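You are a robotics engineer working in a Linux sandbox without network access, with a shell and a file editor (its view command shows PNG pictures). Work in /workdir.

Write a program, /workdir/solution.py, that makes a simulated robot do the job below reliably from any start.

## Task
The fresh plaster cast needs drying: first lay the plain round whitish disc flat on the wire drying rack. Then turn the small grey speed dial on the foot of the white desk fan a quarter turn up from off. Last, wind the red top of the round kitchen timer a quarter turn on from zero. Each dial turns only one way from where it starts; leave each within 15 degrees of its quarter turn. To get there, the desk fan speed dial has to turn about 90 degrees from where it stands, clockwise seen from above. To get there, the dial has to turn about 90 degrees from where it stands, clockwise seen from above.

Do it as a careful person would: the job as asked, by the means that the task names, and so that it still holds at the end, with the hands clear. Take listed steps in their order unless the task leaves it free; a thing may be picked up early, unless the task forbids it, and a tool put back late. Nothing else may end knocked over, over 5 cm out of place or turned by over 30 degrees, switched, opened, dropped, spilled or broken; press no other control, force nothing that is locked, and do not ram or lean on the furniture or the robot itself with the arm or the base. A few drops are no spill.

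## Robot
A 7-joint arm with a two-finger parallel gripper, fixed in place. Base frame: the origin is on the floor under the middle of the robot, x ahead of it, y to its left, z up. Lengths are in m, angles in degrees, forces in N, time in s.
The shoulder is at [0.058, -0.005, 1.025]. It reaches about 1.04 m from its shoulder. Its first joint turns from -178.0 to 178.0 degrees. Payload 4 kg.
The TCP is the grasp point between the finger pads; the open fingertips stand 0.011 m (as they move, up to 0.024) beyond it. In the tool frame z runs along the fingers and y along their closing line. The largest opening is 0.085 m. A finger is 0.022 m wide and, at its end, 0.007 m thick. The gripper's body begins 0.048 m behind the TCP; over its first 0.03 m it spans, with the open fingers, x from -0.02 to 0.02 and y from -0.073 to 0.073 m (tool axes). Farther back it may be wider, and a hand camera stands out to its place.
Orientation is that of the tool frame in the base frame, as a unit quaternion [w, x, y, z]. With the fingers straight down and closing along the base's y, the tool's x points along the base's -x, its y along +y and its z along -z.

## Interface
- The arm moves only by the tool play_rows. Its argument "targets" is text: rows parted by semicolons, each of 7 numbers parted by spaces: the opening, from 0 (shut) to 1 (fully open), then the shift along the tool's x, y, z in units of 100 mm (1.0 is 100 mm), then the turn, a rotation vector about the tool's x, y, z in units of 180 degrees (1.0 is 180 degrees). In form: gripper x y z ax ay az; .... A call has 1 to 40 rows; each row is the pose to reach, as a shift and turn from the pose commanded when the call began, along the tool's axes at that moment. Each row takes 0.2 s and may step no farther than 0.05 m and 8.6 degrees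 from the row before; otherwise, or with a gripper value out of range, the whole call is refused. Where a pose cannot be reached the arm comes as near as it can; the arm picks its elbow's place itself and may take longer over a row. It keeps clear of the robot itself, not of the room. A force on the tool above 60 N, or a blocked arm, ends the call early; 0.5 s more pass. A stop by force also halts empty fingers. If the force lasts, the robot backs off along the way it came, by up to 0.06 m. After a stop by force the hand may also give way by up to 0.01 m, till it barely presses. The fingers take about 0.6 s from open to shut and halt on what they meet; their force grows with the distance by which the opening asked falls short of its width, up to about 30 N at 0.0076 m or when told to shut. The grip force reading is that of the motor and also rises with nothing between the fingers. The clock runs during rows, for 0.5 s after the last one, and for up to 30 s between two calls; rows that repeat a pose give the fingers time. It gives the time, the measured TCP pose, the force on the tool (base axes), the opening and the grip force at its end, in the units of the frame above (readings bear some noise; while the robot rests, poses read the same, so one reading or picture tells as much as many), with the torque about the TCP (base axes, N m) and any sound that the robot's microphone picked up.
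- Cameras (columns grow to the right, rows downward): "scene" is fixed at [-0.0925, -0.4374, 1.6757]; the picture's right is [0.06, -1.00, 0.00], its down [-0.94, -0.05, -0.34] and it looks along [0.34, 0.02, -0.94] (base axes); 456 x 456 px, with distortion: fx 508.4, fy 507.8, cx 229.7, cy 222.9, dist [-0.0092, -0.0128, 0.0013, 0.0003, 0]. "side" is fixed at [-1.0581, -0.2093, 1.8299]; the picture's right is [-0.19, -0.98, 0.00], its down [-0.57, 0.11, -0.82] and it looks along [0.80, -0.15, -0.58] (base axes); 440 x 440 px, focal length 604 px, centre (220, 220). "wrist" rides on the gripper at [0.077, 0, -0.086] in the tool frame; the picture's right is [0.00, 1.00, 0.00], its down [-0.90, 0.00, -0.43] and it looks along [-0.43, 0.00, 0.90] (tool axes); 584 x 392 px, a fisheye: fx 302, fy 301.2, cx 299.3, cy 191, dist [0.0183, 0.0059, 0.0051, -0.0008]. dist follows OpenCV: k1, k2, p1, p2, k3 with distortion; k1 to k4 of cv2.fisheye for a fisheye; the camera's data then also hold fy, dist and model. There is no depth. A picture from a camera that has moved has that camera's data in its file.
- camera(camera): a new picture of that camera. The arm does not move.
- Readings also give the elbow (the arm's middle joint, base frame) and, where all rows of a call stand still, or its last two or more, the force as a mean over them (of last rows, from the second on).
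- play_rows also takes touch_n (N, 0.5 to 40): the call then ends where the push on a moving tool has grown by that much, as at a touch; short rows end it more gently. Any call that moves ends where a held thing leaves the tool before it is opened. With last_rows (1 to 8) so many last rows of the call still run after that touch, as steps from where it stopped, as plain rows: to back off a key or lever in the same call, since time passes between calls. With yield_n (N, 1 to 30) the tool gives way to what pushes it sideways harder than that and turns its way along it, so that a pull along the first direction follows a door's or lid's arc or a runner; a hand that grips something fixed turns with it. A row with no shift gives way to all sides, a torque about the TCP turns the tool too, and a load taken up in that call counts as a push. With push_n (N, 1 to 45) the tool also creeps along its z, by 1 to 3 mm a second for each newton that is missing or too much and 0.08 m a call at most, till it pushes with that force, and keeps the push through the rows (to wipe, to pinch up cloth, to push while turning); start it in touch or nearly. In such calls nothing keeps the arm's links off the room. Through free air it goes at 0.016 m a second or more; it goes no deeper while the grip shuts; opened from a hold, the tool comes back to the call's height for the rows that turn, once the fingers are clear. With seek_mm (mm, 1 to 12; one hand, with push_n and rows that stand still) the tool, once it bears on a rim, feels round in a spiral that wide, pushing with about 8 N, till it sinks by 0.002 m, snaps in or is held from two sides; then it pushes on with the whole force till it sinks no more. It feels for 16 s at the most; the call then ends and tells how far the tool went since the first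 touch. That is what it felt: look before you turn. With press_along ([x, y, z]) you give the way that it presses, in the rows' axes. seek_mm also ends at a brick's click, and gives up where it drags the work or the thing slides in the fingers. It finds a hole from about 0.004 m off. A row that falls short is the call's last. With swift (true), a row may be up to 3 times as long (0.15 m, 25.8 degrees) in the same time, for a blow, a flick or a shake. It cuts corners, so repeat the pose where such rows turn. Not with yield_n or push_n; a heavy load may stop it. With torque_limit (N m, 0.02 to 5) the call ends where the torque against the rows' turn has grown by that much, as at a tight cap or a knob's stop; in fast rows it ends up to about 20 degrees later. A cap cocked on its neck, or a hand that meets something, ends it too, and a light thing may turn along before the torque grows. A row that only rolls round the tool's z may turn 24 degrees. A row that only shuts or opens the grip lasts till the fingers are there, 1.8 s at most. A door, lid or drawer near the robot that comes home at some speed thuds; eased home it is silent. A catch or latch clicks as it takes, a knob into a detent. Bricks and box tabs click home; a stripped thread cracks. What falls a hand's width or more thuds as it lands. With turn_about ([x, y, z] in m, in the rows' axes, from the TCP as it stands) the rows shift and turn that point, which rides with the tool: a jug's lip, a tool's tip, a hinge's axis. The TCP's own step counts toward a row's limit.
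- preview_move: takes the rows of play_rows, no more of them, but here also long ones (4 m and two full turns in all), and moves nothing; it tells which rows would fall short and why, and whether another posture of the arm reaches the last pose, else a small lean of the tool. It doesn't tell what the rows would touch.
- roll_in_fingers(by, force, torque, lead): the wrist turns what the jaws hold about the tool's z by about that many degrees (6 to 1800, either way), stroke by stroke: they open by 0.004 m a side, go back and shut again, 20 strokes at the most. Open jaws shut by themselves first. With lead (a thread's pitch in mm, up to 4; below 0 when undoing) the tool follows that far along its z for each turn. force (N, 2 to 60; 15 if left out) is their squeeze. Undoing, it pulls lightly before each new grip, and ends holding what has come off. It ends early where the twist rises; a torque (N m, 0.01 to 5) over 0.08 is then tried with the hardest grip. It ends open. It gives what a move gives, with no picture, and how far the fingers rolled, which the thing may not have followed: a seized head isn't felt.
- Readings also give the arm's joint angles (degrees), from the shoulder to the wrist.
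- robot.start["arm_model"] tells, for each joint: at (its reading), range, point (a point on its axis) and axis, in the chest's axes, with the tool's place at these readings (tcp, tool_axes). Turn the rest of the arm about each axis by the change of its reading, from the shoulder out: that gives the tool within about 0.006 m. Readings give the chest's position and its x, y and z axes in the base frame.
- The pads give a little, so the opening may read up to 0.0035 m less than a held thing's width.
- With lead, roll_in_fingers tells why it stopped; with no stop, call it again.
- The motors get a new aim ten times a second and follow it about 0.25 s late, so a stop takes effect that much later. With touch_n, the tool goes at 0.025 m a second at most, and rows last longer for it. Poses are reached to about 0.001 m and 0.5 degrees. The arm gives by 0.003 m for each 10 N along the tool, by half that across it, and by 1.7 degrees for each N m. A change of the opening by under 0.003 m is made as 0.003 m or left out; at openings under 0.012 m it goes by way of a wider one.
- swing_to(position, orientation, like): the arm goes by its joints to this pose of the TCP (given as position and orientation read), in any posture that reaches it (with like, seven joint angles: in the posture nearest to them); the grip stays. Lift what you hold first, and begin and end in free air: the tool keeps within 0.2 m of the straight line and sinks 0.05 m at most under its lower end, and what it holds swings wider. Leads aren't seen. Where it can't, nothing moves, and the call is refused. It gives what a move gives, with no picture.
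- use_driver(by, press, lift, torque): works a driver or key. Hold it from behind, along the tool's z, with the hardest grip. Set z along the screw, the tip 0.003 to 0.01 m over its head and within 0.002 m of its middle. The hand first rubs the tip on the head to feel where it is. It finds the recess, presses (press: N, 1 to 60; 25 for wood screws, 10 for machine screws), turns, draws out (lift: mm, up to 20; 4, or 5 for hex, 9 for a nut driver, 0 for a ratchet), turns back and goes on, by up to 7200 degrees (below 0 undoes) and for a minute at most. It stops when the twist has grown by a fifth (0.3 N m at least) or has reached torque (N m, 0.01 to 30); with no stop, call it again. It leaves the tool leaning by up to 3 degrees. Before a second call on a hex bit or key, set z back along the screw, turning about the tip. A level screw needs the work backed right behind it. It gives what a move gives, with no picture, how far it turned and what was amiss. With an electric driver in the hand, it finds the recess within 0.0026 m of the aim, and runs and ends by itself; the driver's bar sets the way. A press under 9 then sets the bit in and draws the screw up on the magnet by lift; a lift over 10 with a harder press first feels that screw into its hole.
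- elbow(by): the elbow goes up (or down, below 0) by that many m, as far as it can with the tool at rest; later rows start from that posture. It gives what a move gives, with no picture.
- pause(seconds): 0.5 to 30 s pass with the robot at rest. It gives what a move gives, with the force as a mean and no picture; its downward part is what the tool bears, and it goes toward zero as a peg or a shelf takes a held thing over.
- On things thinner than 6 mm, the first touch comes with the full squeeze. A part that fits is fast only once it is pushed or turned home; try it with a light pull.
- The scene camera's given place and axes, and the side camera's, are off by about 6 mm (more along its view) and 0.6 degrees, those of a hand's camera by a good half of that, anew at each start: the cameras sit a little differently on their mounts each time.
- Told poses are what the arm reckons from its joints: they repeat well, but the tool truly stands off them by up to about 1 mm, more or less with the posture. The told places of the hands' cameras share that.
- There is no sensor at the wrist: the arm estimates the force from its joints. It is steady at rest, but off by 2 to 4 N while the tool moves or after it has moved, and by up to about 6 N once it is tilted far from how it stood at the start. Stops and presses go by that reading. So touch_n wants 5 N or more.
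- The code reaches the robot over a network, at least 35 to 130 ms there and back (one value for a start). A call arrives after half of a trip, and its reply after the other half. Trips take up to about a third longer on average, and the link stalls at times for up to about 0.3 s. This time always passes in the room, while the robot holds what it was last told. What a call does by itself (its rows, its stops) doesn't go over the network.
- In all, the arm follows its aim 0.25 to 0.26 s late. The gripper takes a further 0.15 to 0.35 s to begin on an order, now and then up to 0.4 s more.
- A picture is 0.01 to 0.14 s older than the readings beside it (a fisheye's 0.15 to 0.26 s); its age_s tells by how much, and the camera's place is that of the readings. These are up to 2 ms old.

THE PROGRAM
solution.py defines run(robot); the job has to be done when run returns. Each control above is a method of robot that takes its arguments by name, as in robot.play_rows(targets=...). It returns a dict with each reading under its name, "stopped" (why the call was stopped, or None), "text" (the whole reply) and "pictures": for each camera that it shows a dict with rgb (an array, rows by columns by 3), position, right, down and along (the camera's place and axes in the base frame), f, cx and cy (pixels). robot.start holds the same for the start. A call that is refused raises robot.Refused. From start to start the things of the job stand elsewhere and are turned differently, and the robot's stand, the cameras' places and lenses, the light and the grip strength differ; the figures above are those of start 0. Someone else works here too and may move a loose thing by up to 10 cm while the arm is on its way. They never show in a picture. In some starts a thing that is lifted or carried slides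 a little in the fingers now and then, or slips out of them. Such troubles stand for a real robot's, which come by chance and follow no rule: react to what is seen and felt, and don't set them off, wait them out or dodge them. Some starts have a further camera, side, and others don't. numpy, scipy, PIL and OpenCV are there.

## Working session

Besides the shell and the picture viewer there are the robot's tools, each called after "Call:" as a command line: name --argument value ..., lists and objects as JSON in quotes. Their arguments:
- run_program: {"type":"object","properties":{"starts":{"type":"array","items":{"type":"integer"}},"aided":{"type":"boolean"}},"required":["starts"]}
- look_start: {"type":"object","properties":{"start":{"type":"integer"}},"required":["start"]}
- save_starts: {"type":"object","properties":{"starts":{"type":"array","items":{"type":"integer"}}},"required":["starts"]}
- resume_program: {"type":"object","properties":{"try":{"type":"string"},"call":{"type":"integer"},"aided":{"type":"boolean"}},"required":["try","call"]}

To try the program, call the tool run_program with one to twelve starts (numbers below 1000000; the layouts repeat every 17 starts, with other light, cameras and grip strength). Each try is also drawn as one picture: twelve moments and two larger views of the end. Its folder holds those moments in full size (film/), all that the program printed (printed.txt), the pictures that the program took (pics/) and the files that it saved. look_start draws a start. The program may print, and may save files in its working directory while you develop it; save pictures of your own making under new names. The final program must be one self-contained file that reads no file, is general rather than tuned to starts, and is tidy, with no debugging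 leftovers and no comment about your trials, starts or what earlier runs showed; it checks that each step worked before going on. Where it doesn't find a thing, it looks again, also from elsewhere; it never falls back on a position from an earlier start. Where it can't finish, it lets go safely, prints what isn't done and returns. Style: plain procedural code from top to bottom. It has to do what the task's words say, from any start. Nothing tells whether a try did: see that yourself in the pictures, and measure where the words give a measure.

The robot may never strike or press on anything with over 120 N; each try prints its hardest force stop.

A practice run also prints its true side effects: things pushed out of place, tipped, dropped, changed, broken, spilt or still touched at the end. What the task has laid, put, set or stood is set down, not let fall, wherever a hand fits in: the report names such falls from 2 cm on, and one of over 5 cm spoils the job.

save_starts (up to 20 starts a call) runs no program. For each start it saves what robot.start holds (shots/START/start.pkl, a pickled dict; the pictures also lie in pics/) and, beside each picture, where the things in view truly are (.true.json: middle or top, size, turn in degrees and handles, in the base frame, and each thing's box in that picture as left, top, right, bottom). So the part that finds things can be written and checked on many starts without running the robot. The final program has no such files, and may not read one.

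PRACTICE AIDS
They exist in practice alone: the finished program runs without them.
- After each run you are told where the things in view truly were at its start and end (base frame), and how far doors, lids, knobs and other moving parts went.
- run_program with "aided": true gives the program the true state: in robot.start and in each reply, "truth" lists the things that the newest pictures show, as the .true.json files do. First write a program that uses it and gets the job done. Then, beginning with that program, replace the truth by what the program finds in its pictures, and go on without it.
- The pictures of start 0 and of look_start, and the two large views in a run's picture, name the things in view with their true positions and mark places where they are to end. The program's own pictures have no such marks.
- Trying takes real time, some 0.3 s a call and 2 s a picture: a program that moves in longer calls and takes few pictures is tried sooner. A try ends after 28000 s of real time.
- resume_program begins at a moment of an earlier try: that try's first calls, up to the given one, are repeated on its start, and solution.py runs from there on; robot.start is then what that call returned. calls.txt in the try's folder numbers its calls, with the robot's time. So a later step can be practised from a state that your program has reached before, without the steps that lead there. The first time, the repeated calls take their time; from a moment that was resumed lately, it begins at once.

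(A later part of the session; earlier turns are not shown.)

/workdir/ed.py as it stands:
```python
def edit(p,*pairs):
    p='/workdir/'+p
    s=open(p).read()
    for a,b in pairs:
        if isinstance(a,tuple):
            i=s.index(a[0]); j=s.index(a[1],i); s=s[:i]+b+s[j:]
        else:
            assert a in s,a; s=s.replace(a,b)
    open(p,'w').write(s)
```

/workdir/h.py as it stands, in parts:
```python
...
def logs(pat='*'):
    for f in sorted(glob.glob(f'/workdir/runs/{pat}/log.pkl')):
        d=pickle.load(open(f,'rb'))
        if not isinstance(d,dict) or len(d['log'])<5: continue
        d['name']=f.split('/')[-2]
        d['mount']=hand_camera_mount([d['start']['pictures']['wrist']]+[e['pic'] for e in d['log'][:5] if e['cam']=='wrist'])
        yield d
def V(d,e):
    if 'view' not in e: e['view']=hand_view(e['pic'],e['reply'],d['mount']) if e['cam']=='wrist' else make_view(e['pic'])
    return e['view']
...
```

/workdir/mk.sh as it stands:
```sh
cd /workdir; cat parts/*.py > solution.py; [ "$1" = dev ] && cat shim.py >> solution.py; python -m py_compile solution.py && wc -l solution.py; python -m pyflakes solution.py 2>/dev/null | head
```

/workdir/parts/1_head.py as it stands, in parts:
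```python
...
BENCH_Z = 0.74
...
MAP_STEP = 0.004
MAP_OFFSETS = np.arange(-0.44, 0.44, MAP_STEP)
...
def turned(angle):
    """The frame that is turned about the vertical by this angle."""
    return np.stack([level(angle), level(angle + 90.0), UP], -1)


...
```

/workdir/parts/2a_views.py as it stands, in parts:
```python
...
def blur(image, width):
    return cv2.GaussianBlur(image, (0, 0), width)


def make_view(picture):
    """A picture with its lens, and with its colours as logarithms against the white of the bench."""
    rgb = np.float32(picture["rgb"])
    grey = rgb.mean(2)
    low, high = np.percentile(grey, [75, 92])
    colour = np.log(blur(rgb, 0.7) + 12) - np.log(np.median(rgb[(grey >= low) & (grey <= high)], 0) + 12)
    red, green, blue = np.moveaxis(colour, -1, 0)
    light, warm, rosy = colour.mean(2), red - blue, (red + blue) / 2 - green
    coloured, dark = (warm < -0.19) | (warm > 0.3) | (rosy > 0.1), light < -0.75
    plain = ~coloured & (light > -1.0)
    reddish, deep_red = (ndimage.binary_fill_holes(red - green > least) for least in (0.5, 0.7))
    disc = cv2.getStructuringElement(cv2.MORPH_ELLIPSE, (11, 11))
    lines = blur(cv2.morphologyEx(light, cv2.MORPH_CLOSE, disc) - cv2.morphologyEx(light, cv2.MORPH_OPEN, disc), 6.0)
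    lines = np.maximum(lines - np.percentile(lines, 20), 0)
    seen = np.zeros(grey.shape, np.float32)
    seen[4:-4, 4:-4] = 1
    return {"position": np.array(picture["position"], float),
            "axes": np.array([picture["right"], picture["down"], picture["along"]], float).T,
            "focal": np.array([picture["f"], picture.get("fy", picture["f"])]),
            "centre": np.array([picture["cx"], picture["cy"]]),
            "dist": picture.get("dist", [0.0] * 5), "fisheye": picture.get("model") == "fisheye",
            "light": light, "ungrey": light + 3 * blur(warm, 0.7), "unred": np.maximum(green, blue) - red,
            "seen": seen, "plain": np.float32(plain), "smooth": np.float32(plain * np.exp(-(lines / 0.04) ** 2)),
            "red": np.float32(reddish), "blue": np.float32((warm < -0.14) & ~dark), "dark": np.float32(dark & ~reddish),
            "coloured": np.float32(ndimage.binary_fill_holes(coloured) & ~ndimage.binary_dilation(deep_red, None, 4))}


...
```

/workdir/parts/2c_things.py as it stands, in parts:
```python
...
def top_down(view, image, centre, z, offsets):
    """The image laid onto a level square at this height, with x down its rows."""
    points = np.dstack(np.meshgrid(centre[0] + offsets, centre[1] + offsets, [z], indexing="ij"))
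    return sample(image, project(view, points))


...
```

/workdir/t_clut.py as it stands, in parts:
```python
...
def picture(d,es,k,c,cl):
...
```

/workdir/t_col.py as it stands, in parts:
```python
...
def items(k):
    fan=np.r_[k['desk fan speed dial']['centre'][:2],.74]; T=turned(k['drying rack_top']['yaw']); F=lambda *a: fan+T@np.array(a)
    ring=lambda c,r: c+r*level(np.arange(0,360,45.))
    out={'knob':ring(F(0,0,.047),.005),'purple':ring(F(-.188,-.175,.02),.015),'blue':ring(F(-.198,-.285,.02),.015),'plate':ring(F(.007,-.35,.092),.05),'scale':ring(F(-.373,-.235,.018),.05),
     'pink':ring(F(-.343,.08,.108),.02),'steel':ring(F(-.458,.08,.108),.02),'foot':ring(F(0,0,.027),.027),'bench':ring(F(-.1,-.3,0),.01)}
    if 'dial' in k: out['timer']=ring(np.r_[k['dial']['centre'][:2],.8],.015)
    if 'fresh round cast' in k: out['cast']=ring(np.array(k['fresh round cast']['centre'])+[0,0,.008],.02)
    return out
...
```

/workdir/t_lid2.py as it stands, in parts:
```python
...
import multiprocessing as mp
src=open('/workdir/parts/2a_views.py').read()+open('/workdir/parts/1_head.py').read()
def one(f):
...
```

```bash
cd /workdir && cat parts/5_job.py
```

```text
# ---------------------------------------------------------------- getting one's bearings

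def fit_fan(job, views, reach):
    """Place the fan by its dial and its foot; False if they aren't within reach of where they were thought to be."""
    knob, knob_score = find_upright(views, KNOB, job["fan"], reach, BENCH_Z)
    foot, foot_score = find_upright(views, FOOT, knob[:3] + FOOT_BEHIND * level(job["fan_yaw"]), 0.03, BENCH_Z)
    behind = foot[:3] - knob[:3]
    if knob_score < KNOB["clear"] or foot_score < FOOT["clear"] or abs(np.linalg.norm(behind) - FOOT_BEHIND) > 0.012:
        return False
    job["fan"], job["fan_yaw"] = knob[:3], bearing(behind)
    return True


def find_fan(job):
    """Find the fan from afar, then go and see it from the front. Returns the views taken last."""
    base = job["arm"]["points"][0]
    middle = bearing(aim_of(make_view(job["robot"].start["pictures"]["scene"])) - base)
    for turn in (None, 0.0, -35.0, 35.0, -70.0):
        draw_in(job)
        views = []
        if turn is not None:
            swing_round(job, middle + turn, middle + turn + 70.0)
            views.append(look(job))
        scene = make_view(job["robot"].camera(camera="scene")["pictures"]["scene"])
        place, yaw, score = max(map(spot_fan, views + [scene]), key=lambda found: found[2])
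        if score < 0.85:
            continue
        job["fan"], job["fan_yaw"] = place, yaw
        swing_round(job, bearing(fan_point(job, -0.22, 0.0, 0.0) - base), yaw)
        look(job)
        front = look_at(job, fan_point(job, -0.08, -0.03, 0.03), [0.38], [22.0, 30.0], yaw + 170.0)
        if fit_fan(job, [front], 0.04):
            job["map_middle"] = fan_point(job, -0.15, -0.1, 0.0)
            return front, scene
    raise GiveUp("the fan wasn't found")


def take_stock(job):
    """Find the fan and the rack, and note where the cast and the timer seem to be."""
    front, scene = find_fan(job)
    for name, thing, z in (("cast", CAST, BENCH_Z + CAST_H / 2), ("timer", TIMER, BENCH_Z)):
        state, score = max((find_upright([view], thing, job["map_middle"], 0.4, z) for view in (front, scene)),
                           key=lambda found: found[1])
        job[name] = state if score > thing["clear"] else None
    for spot in places_to_search(job, find_rack([front], job["map_middle"], 0.25)[0]):
        if update_rack(job, survey(job, spot - 0.08 * level(job["fan_yaw"])), spot, 0.2):
            return
    raise GiveUp("the drying rack wasn't found")


def update_rack(job, views, centre, reach):
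    """Keep this sighting of the rack if it is the clearest yet, or if it clearly shows the rack somewhere else."""
    place, yaw, score = find_rack(views, centre, reach)
    if score > job["rack_score"] or (score > RACK_CLEAR and np.linalg.norm(place - job["rack"]) > 0.04):
        job["rack"], job["rack_yaw"], job["rack_score"] = place, yaw, score
    return score > RACK_CLEAR


def update_timer(job, views, centre, reach):
    state, score = find_upright(views, TIMER, centre, reach, BENCH_Z)
    if score > TIMER["clear"]:
        job["timer"] = state
    return score > TIMER["clear"]


def locate_cast(job):
    for spot in places_to_search(job, job["cast"]):
        views = survey(job, spot)
        update_timer(job, views, spot, 0.3)
        update_rack(job, views, job["rack"], 0.11)
        state, score = find_cast(views, spot, 0.25)
        if score > CAST["clear"]:
            job["cast"] = state
            return
    raise GiveUp("the cast wasn't found")


def locate_timer(job):
    for spot in places_to_search(job, job["timer"]):
        if update_timer(job, survey(job, spot), spot, 0.25):
            return
    raise GiveUp("the timer wasn't found")


# ---------------------------------------------------------------- reaching for things

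def grip_poses(centre, headings, leans, along, across=0.0):
    """Poses that have the centre this far along the fingers, and this far across them toward the camera."""
    axes = hand_axes(headings, leans)
    return np.c_[centre - along * axes[..., 2] - np.reshape(across, (-1, 1)) * axes[..., 0], headings, leans]


def dislike(job, headings, leans):
    """An extra cost for grips like those that have met with something."""
    return sum(6.0 * np.exp(-(wrap(headings - heading) / 25) ** 2 - ((leans - lean) / 15) ** 2)
               for heading, lean in job["blocked"])


def close_in(job, name, thing, route):
    """Follow a route to its last pose, watching the thing on the way.

    If it is no longer where it was, or the hand meets with something, draw back and return False.
    """
    if not follow(job, route[:-1]):
        return False
    planned, views = job[name], []
    near, around = (planned + upright(places_near(np.zeros(2), reach, 0.004), 0.0) for reach in (0.008, 0.13))
    for distance in (0.035, 0.0):
        views.append(look(job))
        (state, score), (_, best) = (find_round(views[-1:], thing, states, FLAT_SPREAD) for states in (near, around))
        if score < max(thing["clear"], best - 0.1) or np.linalg.norm(state - planned) > 0.007:
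            break
        job[name] = state = settle(views, thing, state, FLAT_SPREAD)
        if not move(job, backed_off(shifted(route[-1], (state - planned)[:3]), distance), 0.005, touch_n=9):
            job["blocked"].append(route[-1, 3:])
            break
    else:
        return True
    move(job, route[-2])
    return False


# ---------------------------------------------------------------- the cast

def lean_along(state, headings):
    """The leans at which the fingers point along the cast's axis."""
    axis = axis_of(state)
    return -np.degrees(np.arctan2(level(headings) @ axis, axis[2]))


def route_to_cast(job):
    """A route to a grip on the cast's rim, with the fingertips just short of its underside."""
    headings, leans = grid(headings_round(job, 10.0), np.arange(-50.0, 41.0, 10.0)).T
    axis, askew = axis_of(job["cast"]), leans - lean_along(job["cast"], headings)
    twist, slant = np.abs(level(headings + 90.0) @ axis), np.sin(np.radians(askew))
    rise = 0.0025 + np.abs(slant) * (0.011 - 0.008 * np.abs(slant)) - CAST_H / 2
    grips = grip_poses(job["cast"][:3] + rise[:, None] * axis, headings, leans, tip_reach(2 * CAST_R), 0.008 * slant)
    extra = (askew / 35) ** 2 + 8 * twist + dislike(job, headings, leans)
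    fit = (twist < 0.25) & (np.abs(askew) < 45)
    touch = ("cast", "bench") + (("rack",) if job["cast"][2] > BENCH_Z + CAST_H else ())
    return route_to(job, [backed_off(grips[fit], 0.09), grips[fit]], extra[fit], touch=touch)


def slides_into_open(job):
    """Short slides of the cast, best first: those that meet nothing, and end in the open and near the rack."""
    lengths, ways = grid([0.04, 0.07, 0.1], np.arange(0.0, 360.0, 15.0)).T
    slides = lengths[:, None] * level(ways)
    paths = job["cast"][:3] + slides[:, None] * np.linspace(0.0, 1.0, 12)[:, None]
    gaps = np.minimum(from_low_things(job, paths, ("cast", "bench")), from_clutter(job, paths)) - CAST_R
    cost = np.linalg.norm(paths[:, -1] - job["rack"], axis=1) + 3 * np.maximum(0.045 - gaps[:, -1], 0)
    cost += 100 * np.maximum(np.minimum(gaps[:, 0], 0.01) - gaps.min(1), 0)
    return slides[np.argsort(cost)]


def route_to_slide(job, slide):
    """A route that brings the shut fingertips just over the cast's top, and from there along the slide."""
    axis = axis_of(job["cast"])
    ahead = (slide - (slide @ axis) * axis) / np.linalg.norm(slide)
    spot = job["cast"][:3] + 0.018 * ahead + (CAST_H / 2 + 0.003) * axis
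    headings, leans = grid(headings_round(job, 10.0), np.arange(-50.0, 51.0, 10.0)).T
    presses = grip_poses(spot, headings, leans, tip_reach(0.0), 0.011 * np.sign(leans))
    extra = (leans / 50) ** 2 + dislike(job, headings, leans)
    legs = [backed_off(presses, 0.09), presses, shifted(presses, slide)]
    return route_to(job, legs, extra, opening=0.0, touch=("cast",))


def slide_cast(job):
    """Draw the cast out of a spot that is too tight for the open fingers, with the shut ones on its top."""
    for slide in slides_into_open(job)[:6]:
        route = route_to_slide(job, slide)
        if route is None:
            continue
        set_opening(job, 0.0)
        if close_in(job, "cast", CAST, route[:-1]):
            height = job["pose"][2]
            press_down(job, 7.0)
            if move(job, shifted(job["pose"], slide), 0.006):
                job["cast"] = job["cast"] + upright(slide, 0.0)
            move(job, np.r_[job["pose"][:2], height + 0.005, job["pose"][3:]])
            move(job, backed_off(job["pose"], 0.09))
        set_opening(job, MAX_OPENING)
        return
    raise GiveUp("there is no free way to the cast")


def route_to_rack(job, cast):
    """A low route that brings the held cast just over the rack, as level as the hand can hold it there."""
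    pose, side = job["pose"], level(job["rack_yaw"] + 90.0)
    goal = job["rack"] + 0.03 * side * np.sign(side @ level(job["fan_yaw"] + 90.0)) + CARRY_H * UP
    headings, tilts, aside, up = grid(headings_round(job, 15.0), [-15.0, 0.0, 15.0],
                                      np.arange(-0.08, 0.081, 0.04), [0.0, 0.03]).T
    leans = pose[4] - lean_along(cast, pose[3]) + tilts
    axes = hand_axes(pose[3], pose[4])
    places = goal + 0.0006 * np.abs(tilts)[:, None] * UP - hand_axes(headings, leans) @ ((cast[:3] - pose[:3]) @ axes)
    ends = np.c_[places, headings, leans]
    bends = shifted((pose + ends) / 2, aside[:, None] * level(bearing(goal - cast[:3]) + 90.0) + up[:, None] * UP)
    laid = shifted(ends, -0.012 * UP)
    rim = cast[:3] + 0.027 * np.cross(axis_of(cast), level(np.arange(0.0, 360.0, 30.0)))
    load = np.c_[(rim - pose[:3]) @ axes, np.full(len(rim), 0.008)]
    return best_route(job, [bends, ends, laid, backed_off(laid, 0.09)], np.abs(tilts) / 5 + 100 * up,
                      MAX_OPENING, ("rack",), load)


def carry_cast(job):
    """Lift the gripped cast and carry it over the rack, for as long as it stays held. False if no way is free."""
    cast, job["cast"] = job["cast"], None
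    lift = max(BENCH_Z + CARRY_H + CAST_R * np.linalg.norm(cast[3:]) - cast[2], 0.012) * UP
    if move(job, shifted(job["pose"], lift), 0.015) and holds_something(job):
        route = route_to_rack(job, shifted(cast, lift))
        if route is None:
            job["blocked"].append(job["pose"][3:])
            return False
        follow(job, route[:2], step=0.025)
    return True


def set_down(job):
    """If the hand holds the cast, lower it till it rests on something."""
    if holds_something(job):
        move(job, shifted(job["pose"], (BENCH_Z + 0.005 - job["pose"][2]) * UP), 0.002, touch_n=6)


def let_go(job):
    set_opening(job, MAX_OPENING)
    move(job, backed_off(job["pose"], 0.09))


def lies_on_rack(job):
    state = job["cast"]
    within = np.abs((state[:3] - job["rack"]) @ turned(job["rack_yaw"]))[:2] < RACK_HALF - CAST_R + 0.005
    return within.all() and abs(state[2] - BENCH_Z - RACK_H - CAST_H / 2) < 0.007 and np.linalg.norm(state[3:]) < 0.1


def lay_cast(job):
    for _ in range(10):
        locate_cast(job)
        if lies_on_rack(job):
            return
        route = route_to_cast(job)
        if route is None:
            slide_cast(job)
        elif close_in(job, "cast", CAST, route):
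            set_opening(job, 0.0)
            barred = False
            if holds(job, 2 * CAST_R):
                barred = not carry_cast(job)
                set_down(job)
            job["cast"] = upright(job["pose"], BENCH_Z + CAST_H / 2)
            let_go(job)
            if barred:
                update_rack(job, survey(job, job["rack"]), job["rack"], 0.11)
    raise GiveUp("the cast can't be brought to lie on the rack")


# ---------------------------------------------------------------- the dials

def route_to_dial(job, centre, angle, strokes, leans, along, touch, rise=0.0):
    """A route to a grip on a dial from which the hand can sweep its share of the angle, and the number of strokes.

    The more the hand leans, the higher it grips, by up to rise.
    """
    headings, leans, counts = grid(headings_round(job, 5.0), leans, strokes).T
    centres = centre + rise * np.abs(np.sin(np.radians(leans)))[:, None] * UP
    sweep = [grip_poses(centres, headings - share * angle / counts, leans, along) for share in np.linspace(0, 1, 5)]
    extra = (leans / 25) ** 2 + 2 * counts + dislike(job, headings, leans)
    route = route_to(job, [backed_off(sweep[0], 0.07)] + sweep, extra, touch=touch)
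    return (None, 0) if route is None else (route[:4], round(angle / (route[3, 3] - route[-1, 3])))


def sweep_about(job, centre, angle):
    """Turn the hand clockwise about the vertical through the centre; True if it got all the way."""
    turns = np.linspace(0.0, angle, int(abs(angle) / 4.5) + 2)[1:]
    places = [centre + turned(-turn) @ (job["pose"][:3] - centre) for turn in turns]
    return play(job, np.c_[places, job["pose"][3] - turns, np.full(len(turns), job["pose"][4])])


def read_fan_dial(job):
    """Look at the fan's dial from close by: the way its pointer points."""
    views = []
    for _ in range(4):
        view = look_at(job, job["fan"] + KNOB_H * UP, [0.17, 0.2], [44.0, 52.0], job["fan_yaw"] + 180.0,
                       unlike=views, drops=[0.0, 12.0])
        knob, score = find_upright([view], KNOB, job["fan"], 0.01, BENCH_Z)
        pointer, clearness = pointer_bearing(view, knob[:3])
        if score > KNOB["clear"] and clearness > 0.07:
            job["fan"] = knob[:3]
            return pointer
        views.append(view)
        fit_fan(job, views, 0.12)
    raise GiveUp("the pointer of the fan's dial can't be read")


def turn_fan_dial(job):
    job["blocked"] = []
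    off, missing = read_fan_dial(job), 90.0
    for _ in range(5):
        centre = job["fan"] + KNOB_H * UP
        set_opening(job, 0.05)
        least = int(np.ceil(abs(missing) / 31))
        route, strokes = route_to_dial(job, centre, missing, (least, least + 2, 3 * least), [45.0, 47.0, 49.0],
                                       0.015, ("fan",))
        if route is None:
            set_opening(job, MAX_OPENING)
            survey(job, fan_point(job, -0.1, 0.0, 0.0))
            continue
        if follow(job, route[:-1]) and move(job, route[-1], 0.005, touch_n=9):
            for stroke in range(strokes):
                set_opening(job, 0.0)
                went = holds(job, 2 * KNOB_R) and sweep_about(job, centre, missing / strokes)
                set_opening(job, 0.05)
                if not (went and sweep_about(job, centre, -missing / strokes)):
                    break
        else:
            job["blocked"].append(route[-1, 3:])
        move(job, backed_off(job["pose"], 0.06))
        set_opening(job, MAX_OPENING)
        missing = 90.0 - wrap(off - read_fan_dial(job))
        if abs(missing) < 9.0:
            return
    raise GiveUp("the fan's dial can't be brought to its quarter turn")


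def read_timer_mark(job, likely):
    """The way that the red mark on the timer's body points, or None if it can't be seen from any side."""
    for turn in (0.0, 90.0, -90.0, 180.0):
        view = look_at(job, job["timer"][:3] + 0.03 * UP, [0.2, 0.25, 0.3], [30.0, 40.0], likely + turn,
                       drops=[0.0, 20.0, 38.0])
        mark = mark_bearing(view, job["timer"][:3]) if update_timer(job, [view], job["timer"], 0.02) else None
        if mark is not None:
            return mark
    return None


def wind_stroke(job, angle):
    """Grip the timer's top and turn it, pressing down so that its body stays put. Returns how far it was turned."""
    start = job["pose"]
    set_opening(job, 0.0)
    if holds(job, 2 * TIMER_R):
        press_down(job, 14.0)
        sweep_about(job, job["timer"][:3], angle)
        move(job, shifted(job["pose"], (start[2] - job["pose"][2]) / 2 * UP))
    set_opening(job, MAX_OPENING)
    move(job, np.r_[job["pose"][:2], start[2], job["pose"][3:]])
    return start[3] - job["pose"][3]


def timer_reading(job, wound, began):
    """Where the timer stands, as it has been running down since the winding began."""
    return 0.0 if began is None else wound - TIMER_RATE * (job["reply"]["time_s"] - began)


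def wind_timer(job):
    job["blocked"] = []
    wound, began = 0.0, None
    for _ in range(8):
        locate_timer(job)
        mark = read_timer_mark(job, job["fan_yaw"] - 90.0)
        centre = job["timer"][:3] + TIMER_GRIP * UP
        missing = 94.0 - timer_reading(job, wound, began)
        route, strokes = route_to_dial(job, centre, missing, (1, 2, 3), np.arange(-40.0, 41.0, 10.0), 0.012,
                                       ("timer",), 0.011)
        if route is None or not close_in(job, "timer", TIMER, route):
            continue
        began = began or job["reply"]["time_s"]
        for stroke in range(strokes):
            wound += wind_stroke(job, missing / strokes)
            if stroke == strokes - 1 or not sweep_about(job, job["timer"][:3], job["pose"][3] - route[-1, 3]):
                break
        move(job, backed_off(job["pose"], 0.07))
        now = None if mark is None else read_timer_mark(job, mark)
        wound -= 0.0 if now is None else wrap(mark - now)
        if abs(timer_reading(job, wound, began) - 90.0) < 7.0:
            return
    raise GiveUp("the timer can't be brought to its quarter turn")


# ---------------------------------------------------------------- the job

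def stand_clear(job):
    """End with the hand well above the rack, and see that the cast still lies there."""
    view = look_at(job, job["cast"][:3], [0.3], [16.0, 30.0])
    if find_upright([view], CAST, job["cast"], 0.012, job["cast"][2])[1] < CAST["clear"]:
        lay_cast(job)


def run(robot):
    job = {"robot": robot, "arm": arm_model(robot.start), "pose": np.zeros(5), "opening": MAX_OPENING,
           "finger_pictures": [robot.start["pictures"]["wrist"]], "mount": (CAMERA_PLACE, CAMERA_AXES),
           "fan": None, "rack": None, "rack_score": RACK_CLEAR, "cast": None, "timer": None,
           "counts": 0, "faces": False, "clutter": None, "blocked": []}
    take_reading(job, robot.start)
    to_do = ["lay the cast on the rack", "turn the fan's dial", "wind the timer", "leave the cast on the rack"]
    try:
        take_stock(job)
        for step in (lay_cast, turn_fan_dial, wind_timer, stand_clear):
            step(job)
            to_do.pop(0)
    except (GiveUp, robot.Refused) as reason:
        print(f"Stopped: {reason}. Not done: {', '.join(to_do)}.")
        if job["opening"] < MAX_OPENING:
            set_down(job)
            let_go(job)
```

```bash
cd /workdir && python s_m4.py 024_start312; cat shim.py; cat h.py
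```

```text
# ---- development shim
import pickle, time
_D={'log':[],'T':{},'ev':[],'name':'stock'}
class _Rob:
    def __init__(s,r): s.r=r; s.start=r.start; s.Refused=r.Refused; s.last=r.start
    def __getattr__(s,n):
        f=getattr(s.r,n)
        def g(**k):
            out=f(**k)
            for t in out.get('truth') or []:
                nm=t['name']+('_top' if 'top' in t else ''); o=_D['T'].get(nm)
                if o and 'centre' in t and 'centre' in o and nm not in('mixing stick','fresh round cast') and np.linalg.norm(np.subtract(t['centre'],o['centre']))>0.0035: _ev('MOVED',nm,o['centre'],t['centre'])
                _D['T'][nm]=t
            if n=='camera':
                import inspect
                fs=[x.function for x in inspect.stack()[1:6] if x.function not in('look','look_at','w','g')]
                _D['log'].append(dict(name=fs[0],cam=k['camera'],pic=out['pictures'][k['camera']],reply={a:b for a,b in s.last.items() if a not in('truth','pictures','text')},known=dict(_D['T'])))
            else:
                s.last=out
                _D.setdefault('calls',[]).append((n,k,{a:b for a,b in out.items() if a not in('truth','pictures','text')}))
                if out.get('sound') or 'sound' in out['text'] or 'heard' in out['text']: _ev('SOUND',out.get('sound'),out['text'][-150:].replace('\n','|'))
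                if out.get('stopped'): _ev('STOP',out['stopped'][:70],out['ft_force'])
                elif np.linalg.norm(out['ft_force'])>11: _ev('force',np.round(out['ft_force']))
            return out
        return g
def _ev(*a):
    with np.printoptions(precision=3,suppress=True,linewidth=200):
        _D['ev'].append('%3d %5.1f '%(len(_D['log'])-1,_D['rob'].last['time_s'])+' '.join(('%.3f'%x if isinstance(x,(float,np.floating)) else str(x)) for x in a))
def _wrap(name,show):
    f=globals()[name]
    def w(*a,**k):
        t=time.time(); out=f(*a,**k); _ev(name,*show(a,out),'(%.1fs)'%(time.time()-t)); return out
    globals()[name]=w
_n={id(CAST):'CAST',id(KNOB):'KNOB',id(FOOT):'FOOT',id(TIMER):'TIMER'}
_key={'CAST':'fresh round cast','KNOB':'desk fan speed dial','FOOT':'desk fan','TIMER':'dial'}
def _err(n,st):
    t=_D['T'].get(_key[n])
    return ('err',((st[:3]-t['centre'])*1000).round(1)[:3 if n=='CAST' else 2],'tilt %.0f/%s'%(np.degrees(np.arcsin(min(1,np.linalg.norm(st[3:])))),t.get('tilt')) if n=='CAST' else '') if t else (st,)
_wrap('find_round',lambda a,o:(_n[id(a[1])],len(a[0]),o[1],*_err(_n[id(a[1])],o[0])))
_wrap('spot_fan',lambda a,o:o); _wrap('find_rack',lambda a,o:o); _wrap('best_route',lambda a,o:(None if o is None else o[-1],))
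_wrap('slide_cast',lambda a,o:()); _wrap('set_down',lambda a,o:(a[0]['pose'],)); _wrap('close_in',lambda a,o:(o,)); _wrap('pointer_bearing',lambda a,o:(*o,_D['T'].get('desk fan speed dial',{}).get('now')))
_wrap('mark_bearing',lambda a,o:(o,_D['T'].get('dial',{}).get('now'),_D['T'].get('kitchen timer',{}).get('yaw'))); _wrap('press_down',lambda a,o:(a[0]['reply']['ft_force'],a[0]['pose'],a[0]['reply']['position'])); _wrap('timer_reading',lambda a,o:(o,))
_wrap('set_opening',lambda a,o:(o,)); _wrap('lies_on_rack',lambda a,o:(o,))
_mc=map_clutter
def map_clutter(job,views):
    _mc(job,views); _D.setdefault('maps',[]).append((len(_D['log']),job['map_middle'],np.float16((job['clutter']==0).sum(-1)*MAP_STEP)))
_run=run
def run(robot):
    _D['rob']=_Rob(robot)
    for t in robot.start.get('truth') or []: _D['T'][t['name']+('_top' if 'top' in t else '')]=t
    try: _run(_D['rob'])
    finally:
        open('ev.txt','w').write('\n'.join(_D['ev'])+'\n')
        pickle.dump(dict(log=_D['log'],start=robot.start,maps=_D.get('maps'),calls=_D.get('calls')),open('log.pkl','wb'))
import glob,pickle,os,numpy as np,cv2,time
np.set_printoptions(precision=2,suppress=True,linewidth=200)
for f in sorted(glob.glob('/workdir/parts/[1-4]*.py')): exec(compile(open(f).read(),f,'exec'),globals())
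def logs(pat='*'):
    for f in sorted(glob.glob(f'/workdir/runs/{pat}/log.pkl')):
        d=pickle.load(open(f,'rb'))
        if not isinstance(d,dict) or len(d['log'])<5: continue
        d['name']=f.split('/')[-2]
        d['mount']=hand_camera_mount([d['start']['pictures']['wrist']]+[e['pic'] for e in d['log'][:5] if e['cam']=='wrist'])
        yield d
def V(d,e):
    if 'view' not in e: e['view']=hand_view(e['pic'],e['reply'],d['mount']) if e['cam']=='wrist' else make_view(e['pic'])
    return e['view']
def named(d,*names): return [e for e in d['log'] if e['name'] in names]
def bgr(e): return cv2.cvtColor(e['pic']['rgb'],cv2.COLOR_RGB2BGR)
def tile(ims,cols,out='/workdir/view/a.png'):
    h=max(i.shape[0] for i in ims); w=max(i.shape[1] for i in ims)
    ims=[np.pad(i,((0,h-i.shape[0]),(0,w-i.shape[1]),(0,0))) for i in ims]
    while len(ims)%cols: ims.append(ims[0]*0)
    cv2.imwrite(out,np.vstack([np.hstack(ims[k:k+cols]) for k in range(0,len(ims),cols)]))
```

View /workdir/view/a.png

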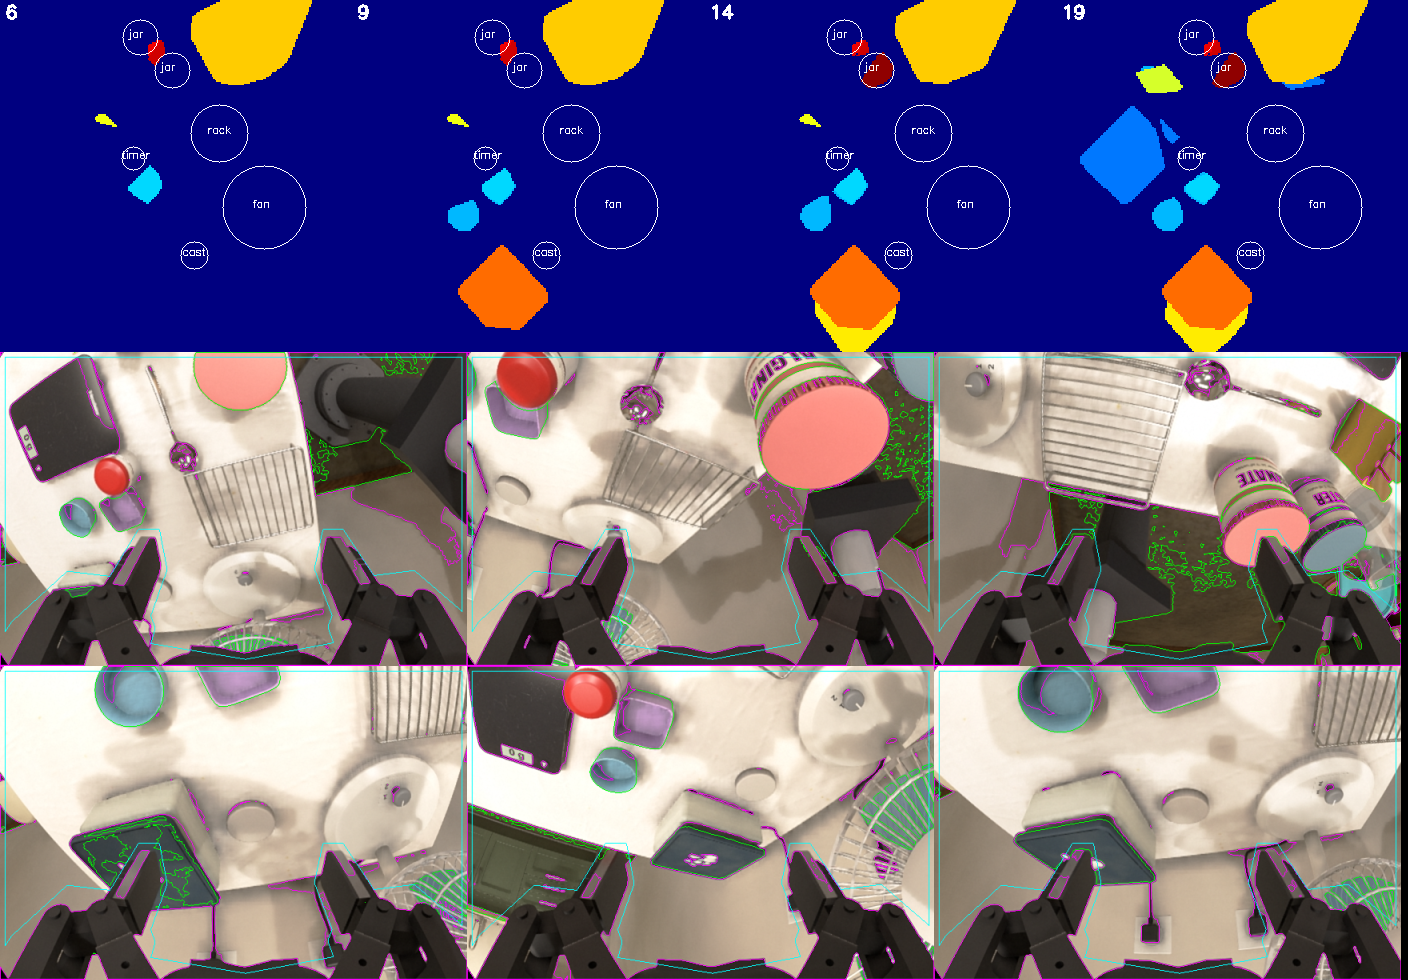

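```bash
cd /workdir && cat runs/024_start312/ev.txt | cut -c1-170 | head -70; cat gaps.py
```

```text
  0   2.6 spot_fan [ 0.516 -0.243  0.74 ] 45.000 1.089 (2.4s)
  1   7.7 best_route [ 0.434 -0.348  1.048 30.     8.   ] (0.4s)
  2  11.1 find_round KNOB 1 0.491 err [-0.8 -0.8]  (0.1s)
  2  11.1 find_round FOOT 1 0.456 err [-0.7 -0.5]  (0.1s)
  2  11.1 find_round CAST 1 0.270 err [-0.7  0.5  0. ] tilt 0/0 (1.1s)
  2  11.1 find_round CAST 1 0.235 err [-185.3 -209.2    0. ] tilt 0/0 (1.2s)
  2  11.1 find_round TIMER 1 0.572 err [-0.8 -0.3]  (0.5s)
  2  11.1 find_round TIMER 1 0.628 err [-0.5 -2. ]  (0.5s)
  2  11.1 find_rack [ 0.375 -0.313  0.74 ] 45.000 0.371 (10.2s)
  2  11.1 best_route [ 0.304 -0.378  1.023 30.     2.   ] (0.8s)
  3  18.1 best_route [ 0.298 -0.445  0.928 75.    30.   ] (1.5s)
  4  21.9 best_route [  0.35   -0.388   0.942 150.     16.   ] (1.5s)
  5  26.3 find_rack [ 0.374 -0.312  0.74 ] 45.000 0.452 (11.7s)
  5  26.3 best_route [ 0.567 -0.459  0.942 30.    16.   ] (1.2s)
  6  36.0 best_route [  0.47   -0.406   0.986 -15.     30.   ] (0.4s)
  7  39.5 best_route [ 0.532 -0.48   0.928 30.    30.   ] (0.3s)
  8  42.9 find_round TIMER 3 0.421 err [-0.5  0.5]  (1.8s)
  8  42.9 find_rack [ 0.386 -0.321  0.74 ] 45.000 0.233 (5.0s)
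  8  42.9 find_round CAST 3 0.372 err [-0.2 -0.5  0. ] tilt 0/0 (1.9s)
  8  42.9 find_round CAST 3 0.148 err [-25.2 -10.2  31. ] tilt 0/0 (1.4s)
  8  42.9 find_round CAST 3 0.298 err [-5.9 -3.5 22.4] tilt 73/0 (0.6s)
  8  42.9 lies_on_rack False (0.0s)
  8  42.9 best_route [ 0.672 -0.376  0.762 10.    40.   ] (1.0s)
  9  55.1 find_round CAST 1 0.417 err [-0.2 -0.2  0. ] tilt 0/0 (0.1s)
  9  55.1 find_round CAST 1 0.418 err [-0.2 -0.2  0. ] tilt 0/0 (0.2s)
 10  59.9 find_round CAST 1 0.484 err [-0.1 -0.4  0. ] tilt 0/0 (0.3s)
 10  59.9 find_round CAST 1 0.483 err [-0.1 -0.4  0. ] tilt 0/0 (0.3s)
 10  62.4 close_in True (15.9s)
 10  64.1 set_opening 0.070 (1.5s)
 10  65.4 best_route [ 0.304 -0.332  0.865 40.    40.   ] (0.3s)
 10  72.3 STOP stopped in row 10: the force on the tool changed by as much as was ask [-4.3, 0.2, 1.3]
 10  72.3 set_down [ 0.348 -0.295  0.794 39.879 39.879] (3.7s)
 10  73.6 set_opening 0.085 (1.4s)
 10  73.6 MOVED alginate jar lid [0.214, -0.428, 0.842] [0.191, -0.442, 0.842]
 10  73.6 MOVED alginate jar [0.214, -0.428, 0.792] [0.191, -0.442, 0.792]
 10  73.6 MOVED plaster jar lid [0.134, -0.509, 0.842] [0.122, -0.524, 0.842]
 10  73.6 MOVED plaster jar [0.134, -0.509, 0.792] [0.122, -0.524, 0.792]
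 10  75.5 best_route [ 0.288 -0.345  0.928 39.879 30.   ] (0.5s)
 11  77.9 best_route [  0.317  -0.274   0.942 -35.121  16.   ] (0.4s)
 12  82.3 best_route [  0.363  -0.329   0.942 114.879  16.   ] (0.4s)
 13  89.5 find_round TIMER 3 0.549 err [-0.7 -0.1]  (1.7s)
 13  89.5 find_rack [ 0.375 -0.311  0.74 ] 45.000 0.373 (4.4s)
 13  89.5 find_round CAST 3 0.230 err [   1.3 -219.1  -31. ] tilt 0/0 (0.9s)
 13  89.5 find_round CAST 3 0.411 err [-1.  -0.9  0. ] tilt 0/0 (0.5s)
 13  89.5 find_round CAST 3 0.418 err [-0.6 -0.6 -1.2] tilt 3/0 (0.3s)
 13  89.5 lies_on_rack True (0.0s)
 13  89.5 best_route [ 0.48  -0.271  0.887 39.879 38.   ] (0.4s)
 14 101.2 find_round KNOB 1 0.437 err [-0.9 -0. ]  (0.0s)
 14 101.2 pointer_bearing 44.000 0.337 0.000 (0.0s)
 14 102.5 set_opening 0.050 (0.8s)
 14 102.5 best_route [ 0.506 -0.249  0.794 39.879 47.   ] (1.0s)
 14 113.5 set_opening 0.028 (1.3s)
 14 116.6 set_opening 0.050 (1.1s)
 14 119.9 set_opening 0.028 (1.1s)
 14 121.8 SOUND None he tool's z of: [140.0, -310.0]|chest position: [0.0, -0.0, 1.025]|chest axes: [[1.0, 0.0, -0.0001], [0.0, 1.0, 0.0], [0.0001, 0.0, 1.0]]|heard: clic
 14 123.0 set_opening 0.050 (1.2s)
 14 126.6 set_opening 0.028 (1.9s)
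 14 130.0 set_opening 0.050 (1.2s)
 14 134.2 set_opening 0.085 (1.1s)
 14 134.2 best_route [ 0.48  -0.27   0.887 39.879 38.   ] (0.3s)
 15 141.0 find_round KNOB 1 0.439 err [ 0.1 -0.1]  (0.1s)
 15 141.0 pointer_bearing -45.000 0.238 89.800 (0.0s)
 15 141.0 best_route [ 0.44  -0.523  0.946 39.879  2.   ] (1.1s)
 16 146.0 best_route [  0.372  -0.481   0.928 -35.121  30.   ] (1.4s)
 17 150.6 best_route [  0.469  -0.51    0.942 204.879  16.   ] (0.3s)
 18 163.4 find_round TIMER 3 0.645 err [-0.7  0.2]  (0.3s)
 18 163.4 best_route [  0.454  -0.548   0.852 129.879  -4.   ] (2.5s)
 19 173.1 find_round TIMER 1 0.655 err [-0.  -0.6]  (0.1s)
 19 173.1 mark_bearing -45.000 0.000 45.000 (0.0s)
 19 173.1 timer_reading 0.000 (0.0s)
import sys,glob,pickle
from sim import *
from scipy.spatial.transform import Slerp
# things in the fan frame (from the dial): name -> (kind,u,v,a,b,h)
def things(d):
    K={}
    for e in d['log']:
        for k,t in e['known'].items(): K.setdefault(k,t)
    out={}
    for nm,kind,top in (('alginate jar lid','c',None),('plaster jar lid','c',None),('stick pot','b',None),('water jug','b',None),('mixing cup','c',None),('vibrating table','b',.836),('round mould','c',None),('square mould','b',None),('kitchen scale','b',None),('powder spoon','b',None)):
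        t=K.get(nm)
        if t: out[nm]=(kind,np.array(t['centre']),np.array(t['size']),t['yaw'],top or t['foot_top_z'][1])
    if 'stick pot' in out:
        k,c,s,y,h=out['stick pot']; out['sticks']=('b',c+0.035*level(y),np.array([.035,.066,0]),y,.878)
    return out
def dist(P,th):
    kind,c,s,y,h=th; q=(P-c*[1,1,0])@turned(y)
    if kind=='c': return outside(np.hypot(q[...,0],q[...,1])-s[0]/2,q[...,2]-h)
    return outside(abs(q[...,0])-s[0]/2,abs(q[...,1])-s[1]/2,q[...,2]-h)
for f in sorted(glob.glob(f'/workdir/runs/{sys.argv[1]}/log.pkl')):
    d=pickle.load(open(f,'rb')); T=things(d); arm=arm_model(d['start']); prev=d['start']; best={}
    for i,(n,k,r) in enumerate(d['calls']):
        p0,R0=tool_pose(prev)
        if n=='play_rows':
            rows=np.array([list(map(float,x.split())) for x in k['targets'].split(';')])
            if r['stopped']: rows=rows[:0]
            ps=[p0+R0@x[1:4]/10 for x in rows]; Rs=[R0@Rotation.from_rotvec(x[4:]*np.pi).as_matrix() for x in rows]
        else: ps,Rs=[],[]
        p1,R1=tool_pose(r); ps.append(p1); Rs.append(R1)
        balls=np.vstack(hand_balls(max(r['gripper_width'],prev['gripper_width'])))
        P=np.array(ps)[:,None]+balls[:,:3]@np.array(Rs).transpose(0,2,1)
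        J=np.radians(np.linspace(prev['joint angles'],r['joint angles'],4)[-1:]); L,lr=link_balls(forward(arm,J)[2])
        for nm,th in T.items():
            g=min((dist(P,th)-balls[:,3]).min(),(dist(L,th)-lr).min())
            if g<best.get(nm,(9,))[0]: best[nm]=(g,r['time_s'])
        prev=r
    print(f.split('/')[-2],'; '.join(f'{k} {1000*g:.0f}@{t:.0f}s' for k,(g,t) in sorted(best.items(),key=lambda x:x[1]) if g<.035))
```

```bash
cd /workdir && nproc && time python t_ghost.py; ls runs | wc -l; cat v1.py
```

```text
2
[('1617', [22, 22, 21, 22]), ('1618', [15, 15, 14, 14, 28, 33]), ('1619', [4, 4, 15, 12, 10]), ('1620', [0, 0, 0, 55, 54]), ('1623', [18, 18, 18, 24]), ('1624', [34, 28, 34, 23, 31]), ('1627', [4, 4, 4, 15]), ('1632', [1, 1, 1, 35]), ('1633', [45, 44, 44, 44, 39, 36]), ('1723', [22, 22, 22, 22, 60]), ('1730', [0, 0, 0, 32, 32]), ('18131', [0, 0, 21, 2]), ('18132', [39, 0, 0, 0]), ('18135', [15, 17, 17, 15]), ('18142', [49, 49, 46, 50]), ('18143', [52, 51, 74, 42, 47]), ('18147', [27, 27, 25, 25]), ('18152', [32, 33, 53, 51]), ('201009', [2, 2, 2, 19]), ('2113', [46, 46, 46, 46, 42, 42]), ('2121', [12, 12, 57, 58]), ('2124', [13, 13, 16, 13]), ('2125', [5, 5, 65, 54]), ('22204', [15, 15, 15, 15, 15, 15]), ('22205', [0, 0, 0, 47]), ('22206', [16, 14, 14, 14]), ('22207', [24, 24, 24, 45, 46]), ('22209', [30, 30, 30, 90, 81]), ('22210', [26, 26, 26, 42, 53, 33]), ('22213', [9, 9, 20, 20]), ('22214', [4, 4, 4, 22]), ('22219', [0, 0, 0, 23]), ('22220', [58, 46, 48, 70]), ('23143', [43, 40, 57, 63]), ('23204', [23, 23, 23, 58]), ('23209', [33, 33, 93, 76]), ('23210', [48, 48, 48, 42, 51]), ('23219', [0, 0, 0, 18]), ('24306', [31, 31, 31, 53]), ('24307', [34, 34, 34, 54, 73]), ('24309', [0, 0, 29, 29]), ('24311', [20, 20, 20, 20]), ('24312', [44, 44, 39,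 34]), ('24313', [25, 25, 54, 54]), ('24314', [6, 6, 6, 5, 21]), ('24315', [4, 4, 27, 27]), ('24316', [0, 0, 0, 23]), ('24317', [10, 10, 10, 15])]
ghost total 5798 coverage at map 2 [8.68 8.98 7.97 8.86 0.2 ] all [8.86 9.   8.4  8.94 0.48]
low at map2 [('24312', '99900')]
101
SHARE=float(os.environ.get('SHARE',0.65)); KEEP=float(os.environ.get('KEEP',0.0)); MINC=int(os.environ.get('MINC',20))
def map_clutter(job, views):
    level_only, heights = np.pad(np.ones((1, 3, 3)), ((1, 1), (0, 0), (0, 0))), np.arange(0.0, 0.125, MAP_STEP)
    images = [np.dstack([view["seen"], view["coloured"], view["dark"]]) for view in views]
    layers = np.array([[top_down(view, image, job["map_middle"], BENCH_Z + height, MAP_OFFSETS) > 0.5
                        for view, image in zip(views, images)] for height in heights])
    seen, *kinds = counts = np.moveaxis((layers & layers[..., :1]).sum(1), -1, 0)
    job["counts"] = job.get("counts", 0) + counts
    job.setdefault("faces", np.zeros(counts.shape, bool))
    tops = np.zeros(seen.shape[1:])
    for kind, votes in enumerate(kinds * (seen >= 2), 1):
        solid = (votes == seen) & (votes > 0)
        labels, _ = ndimage.label(votes, level_only)
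        sizes = np.bincount(labels.ravel(), solid.ravel())
        agreement = (sizes / (np.bincount(labels.ravel()) + 20))[labels] * solid
        wins = np.bincount(labels.ravel(), ((agreement == agreement.max(0)) & (agreement > 0.45)).ravel())
        job["faces"][kind] |= solid & (wins > 0.5 * sizes)[labels]
        upheld = job["faces"][kind] & (job["counts"][kind] > SHARE * job["counts"][0])
        labels, count = ndimage.label(upheld, level_only)
        for number in np.flatnonzero(np.bincount(labels[upheld]) >= MINC):
            cells = np.argwhere(labels == number)
            shape = cv2.fillConvexPoly(np.zeros(tops.shape), cv2.convexHull(np.int32(cells[:, :0:-1])), 1.0)
            tops = np.maximum(tops, shape * max(heights[cells[0, 0]] + 0.01, 0.03))
    job["tops"] = tops
real	2m9.394s
user	3m42.001s
sys	0m10.432s
```

```bash
cd /workdir && cat > v2.py <<'EOF'
_mv=make_view
def make_view(picture):
    v=_mv(picture)
    rgb = np.float32(picture["rgb"]); grey = rgb.mean(2)
    low, high = np.percentile(grey, [75, 92])
    colour = np.log(blur(rgb, 0.7) + 12) - np.log(np.median(rgb[(grey >= low) & (grey <= high)], 0) + 12)
    red, green, blue = np.moveaxis(colour, -1, 0)
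    light, warm, rosy = colour.mean(2), red - blue, (red + blue) / 2 - green
    coloured, dark = (warm < -0.19) | (warm > 0.3) | (rosy > 0.1), light < -0.75
    deep_red=ndimage.binary_fill_holes(red - green > .7)
    M=os.environ.get('M','a')
    if M=='a': c=coloured&~dark
    if M=='b': c=ndimage.binary_opening(coloured,np.ones((7,7)))
    if M=='c': c=ndimage.binary_opening(coloured&~((warm>0)&dark),np.ones((7,7)))
    if M=='d': c=ndimage.binary_opening((warm < -0.19)|(((warm > 0.3) | (rosy > 0.1))&(light>-1.0)),np.ones((5,5)))
    v['coloured']=np.float32(ndimage.binary_fill_holes(c) & ~ndimage.binary_dilation(deep_red, None, 4))
    return v
EOF
for m in a c; do M=$m python t_ghost.py v2.py | tail -2; done
```

```text
ghost total 5798 coverage at map 2 [8.55 8.88 7.95 9.   0.18] all [8.76 8.9  8.38 8.96 0.44]
low at map2 []
ghost total 5798 coverage at map 2 [8.68 8.98 8.05 9.   0.2 ] all [8.86 9.   8.45 8.96 0.46]
low at map2 []
```

```bash
cd /workdir && cat > t_agree.py <<'EOF'
import sys,h
from h import *
import multiprocessing as mp
def masks(picture):
    rgb = np.float32(picture["rgb"]); grey = rgb.mean(2)
    low, high = np.percentile(grey, [75, 92])
    colour = np.log(blur(rgb, 0.7) + 12) - np.log(np.median(rgb[(grey >= low) & (grey <= high)], 0) + 12)
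    red, green, blue = np.moveaxis(colour, -1, 0)
    light, warm, rosy = colour.mean(2), red - blue, (red + blue) / 2 - green
    coloured, dark = (warm < -0.19) | (warm > 0.3) | (rosy > 0.1), light < -0.75
    deep_red=ndimage.binary_dilation(ndimage.binary_fill_holes(red - green > .7),None,4)
    op=lambda m,k: ndimage.binary_opening(m,np.ones((k,k)))
    ms=[coloured,coloured&~dark,op(coloured,7),op(coloured&~((warm>0)&dark),7),op(((warm > 0.3) | (rosy > 0.1))&~dark,7),op((rosy>0.1)&~dark,7),op((red-green>0.25)&~dark,7)]
    return [np.float32(ndimage.binary_fill_holes(m)&~deep_red) for m in ms]
def one(f):
    d=next(logs(f)); K={}
    for e in d['log']:
        for k,t in e['known'].items(): K.setdefault(k,t)
    knob=np.array(K['desk fan speed dial']['centre']); knob[2]=BENCH_Z; yaw=K['desk fan']['yaw']
    jar=knob+turned(yaw)@[-.343,.08,0]; mid=d['maps'][0][1]
    n=d['maps'][0][0]; es=d['log'][n-3:n]; vs=[V(d,e) for e in es]; M=[masks(e['pic']) for e in es]
    ij=np.round((jar-mid)[:2]/MAP_STEP-MAP_OFFSETS[0]/MAP_STEP).astype(int); out=[]
    for k in range(len(M[0])):
        best=0
        for height in (.1,.104,.108,.112):
            L=np.array([top_down(v,np.dstack([v['seen'],m[k]]),mid,BENCH_Z+height,MAP_OFFSETS)>.5 for v,m in zip(vs,M)])
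            seen,votes=np.moveaxis((L&L[...,:1]).sum(0),-1,0)
            solid=(votes==seen)&(seen>=2); lab,_=ndimage.label(votes*(seen>=2),np.ones((3,3)))
            near=lab[ij[0]-8:ij[0]+9,ij[1]-8:ij[1]+9]; near=near[near>0]
            if len(near):
                l=np.bincount(near).argmax(); best=max(best,(solid&(lab==l)).sum()/((lab==l).sum()+20))
        out.append(best)
    return d['name'],out
if __name__=='__main__':
    fs=[f.split('/')[-2] for f in sorted(glob.glob('/workdir/runs/0[12]*/log.pkl')) if int(f.split('/')[-2][:3])>=16]
    cv2.setNumThreads(1)
    with mp.Pool(2) as p: R=p.map(one,fs)
    A=np.array([o for _,o in R])
    print(np.sort(A,0)[:10].T); print(np.median(A,0))
    for n,o in R:
        if min(o[3:5])<.65: print(n,np.array(o))
EOF
time python t_agree.py
```

```text
[[0.21 0.6  0.68 0.7  0.71 0.72 0.72 0.72 0.72 0.73]
 [0.76 0.77 0.77 0.78 0.78 0.78 0.79 0.79 0.79 0.79]
 [0.71 0.71 0.71 0.73 0.73 0.73 0.74 0.75 0.75 0.75]
 [0.77 0.78 0.78 0.79 0.79 0.79 0.8  0.8  0.8  0.81]
 [0.78 0.79 0.79 0.8  0.8  0.8  0.8  0.81 0.81 0.81]
 [0.85 0.85 0.85 0.85 0.85 0.85 0.85 0.86 0.86 0.86]
 [0.84 0.85 0.85 0.85 0.85 0.85 0.85 0.85 0.86 0.86]]
[0.76 0.83 0.78 0.86 0.86 0.87 0.87]
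real	0m32.927s
user	0m55.390s
sys	0m2.779s
```

```bash
cd /workdir && python - <<'EOF'
from ed import edit
edit('parts/2a_views.py',
('''    plain = ~coloured & (light > -1.0)
''','''    plain = ~coloured & (light > -1.0)
    patches = ndimage.binary_fill_holes(ndimage.binary_opening(coloured & ~(dark & (warm > 0)), np.ones((7, 7))))
'''),
('''np.float32(ndimage.binary_fill_holes(coloured) & ~ndimage.binary_dilation(deep_red, None, 4))}''',
 '''np.float32(patches & ~ndimage.binary_dilation(deep_red, None, 4))}'''))
EOF
awk 'length>120' parts/*.py; sh mk.sh dev; python t_ghost.py | tail -2
```

```text
1241 solution.py
ghost total 5798 coverage at map 2 [8.68 8.98 8.05 9.   0.2 ] all [8.86 9.   8.45 8.96 0.46]
low at map2 []
```

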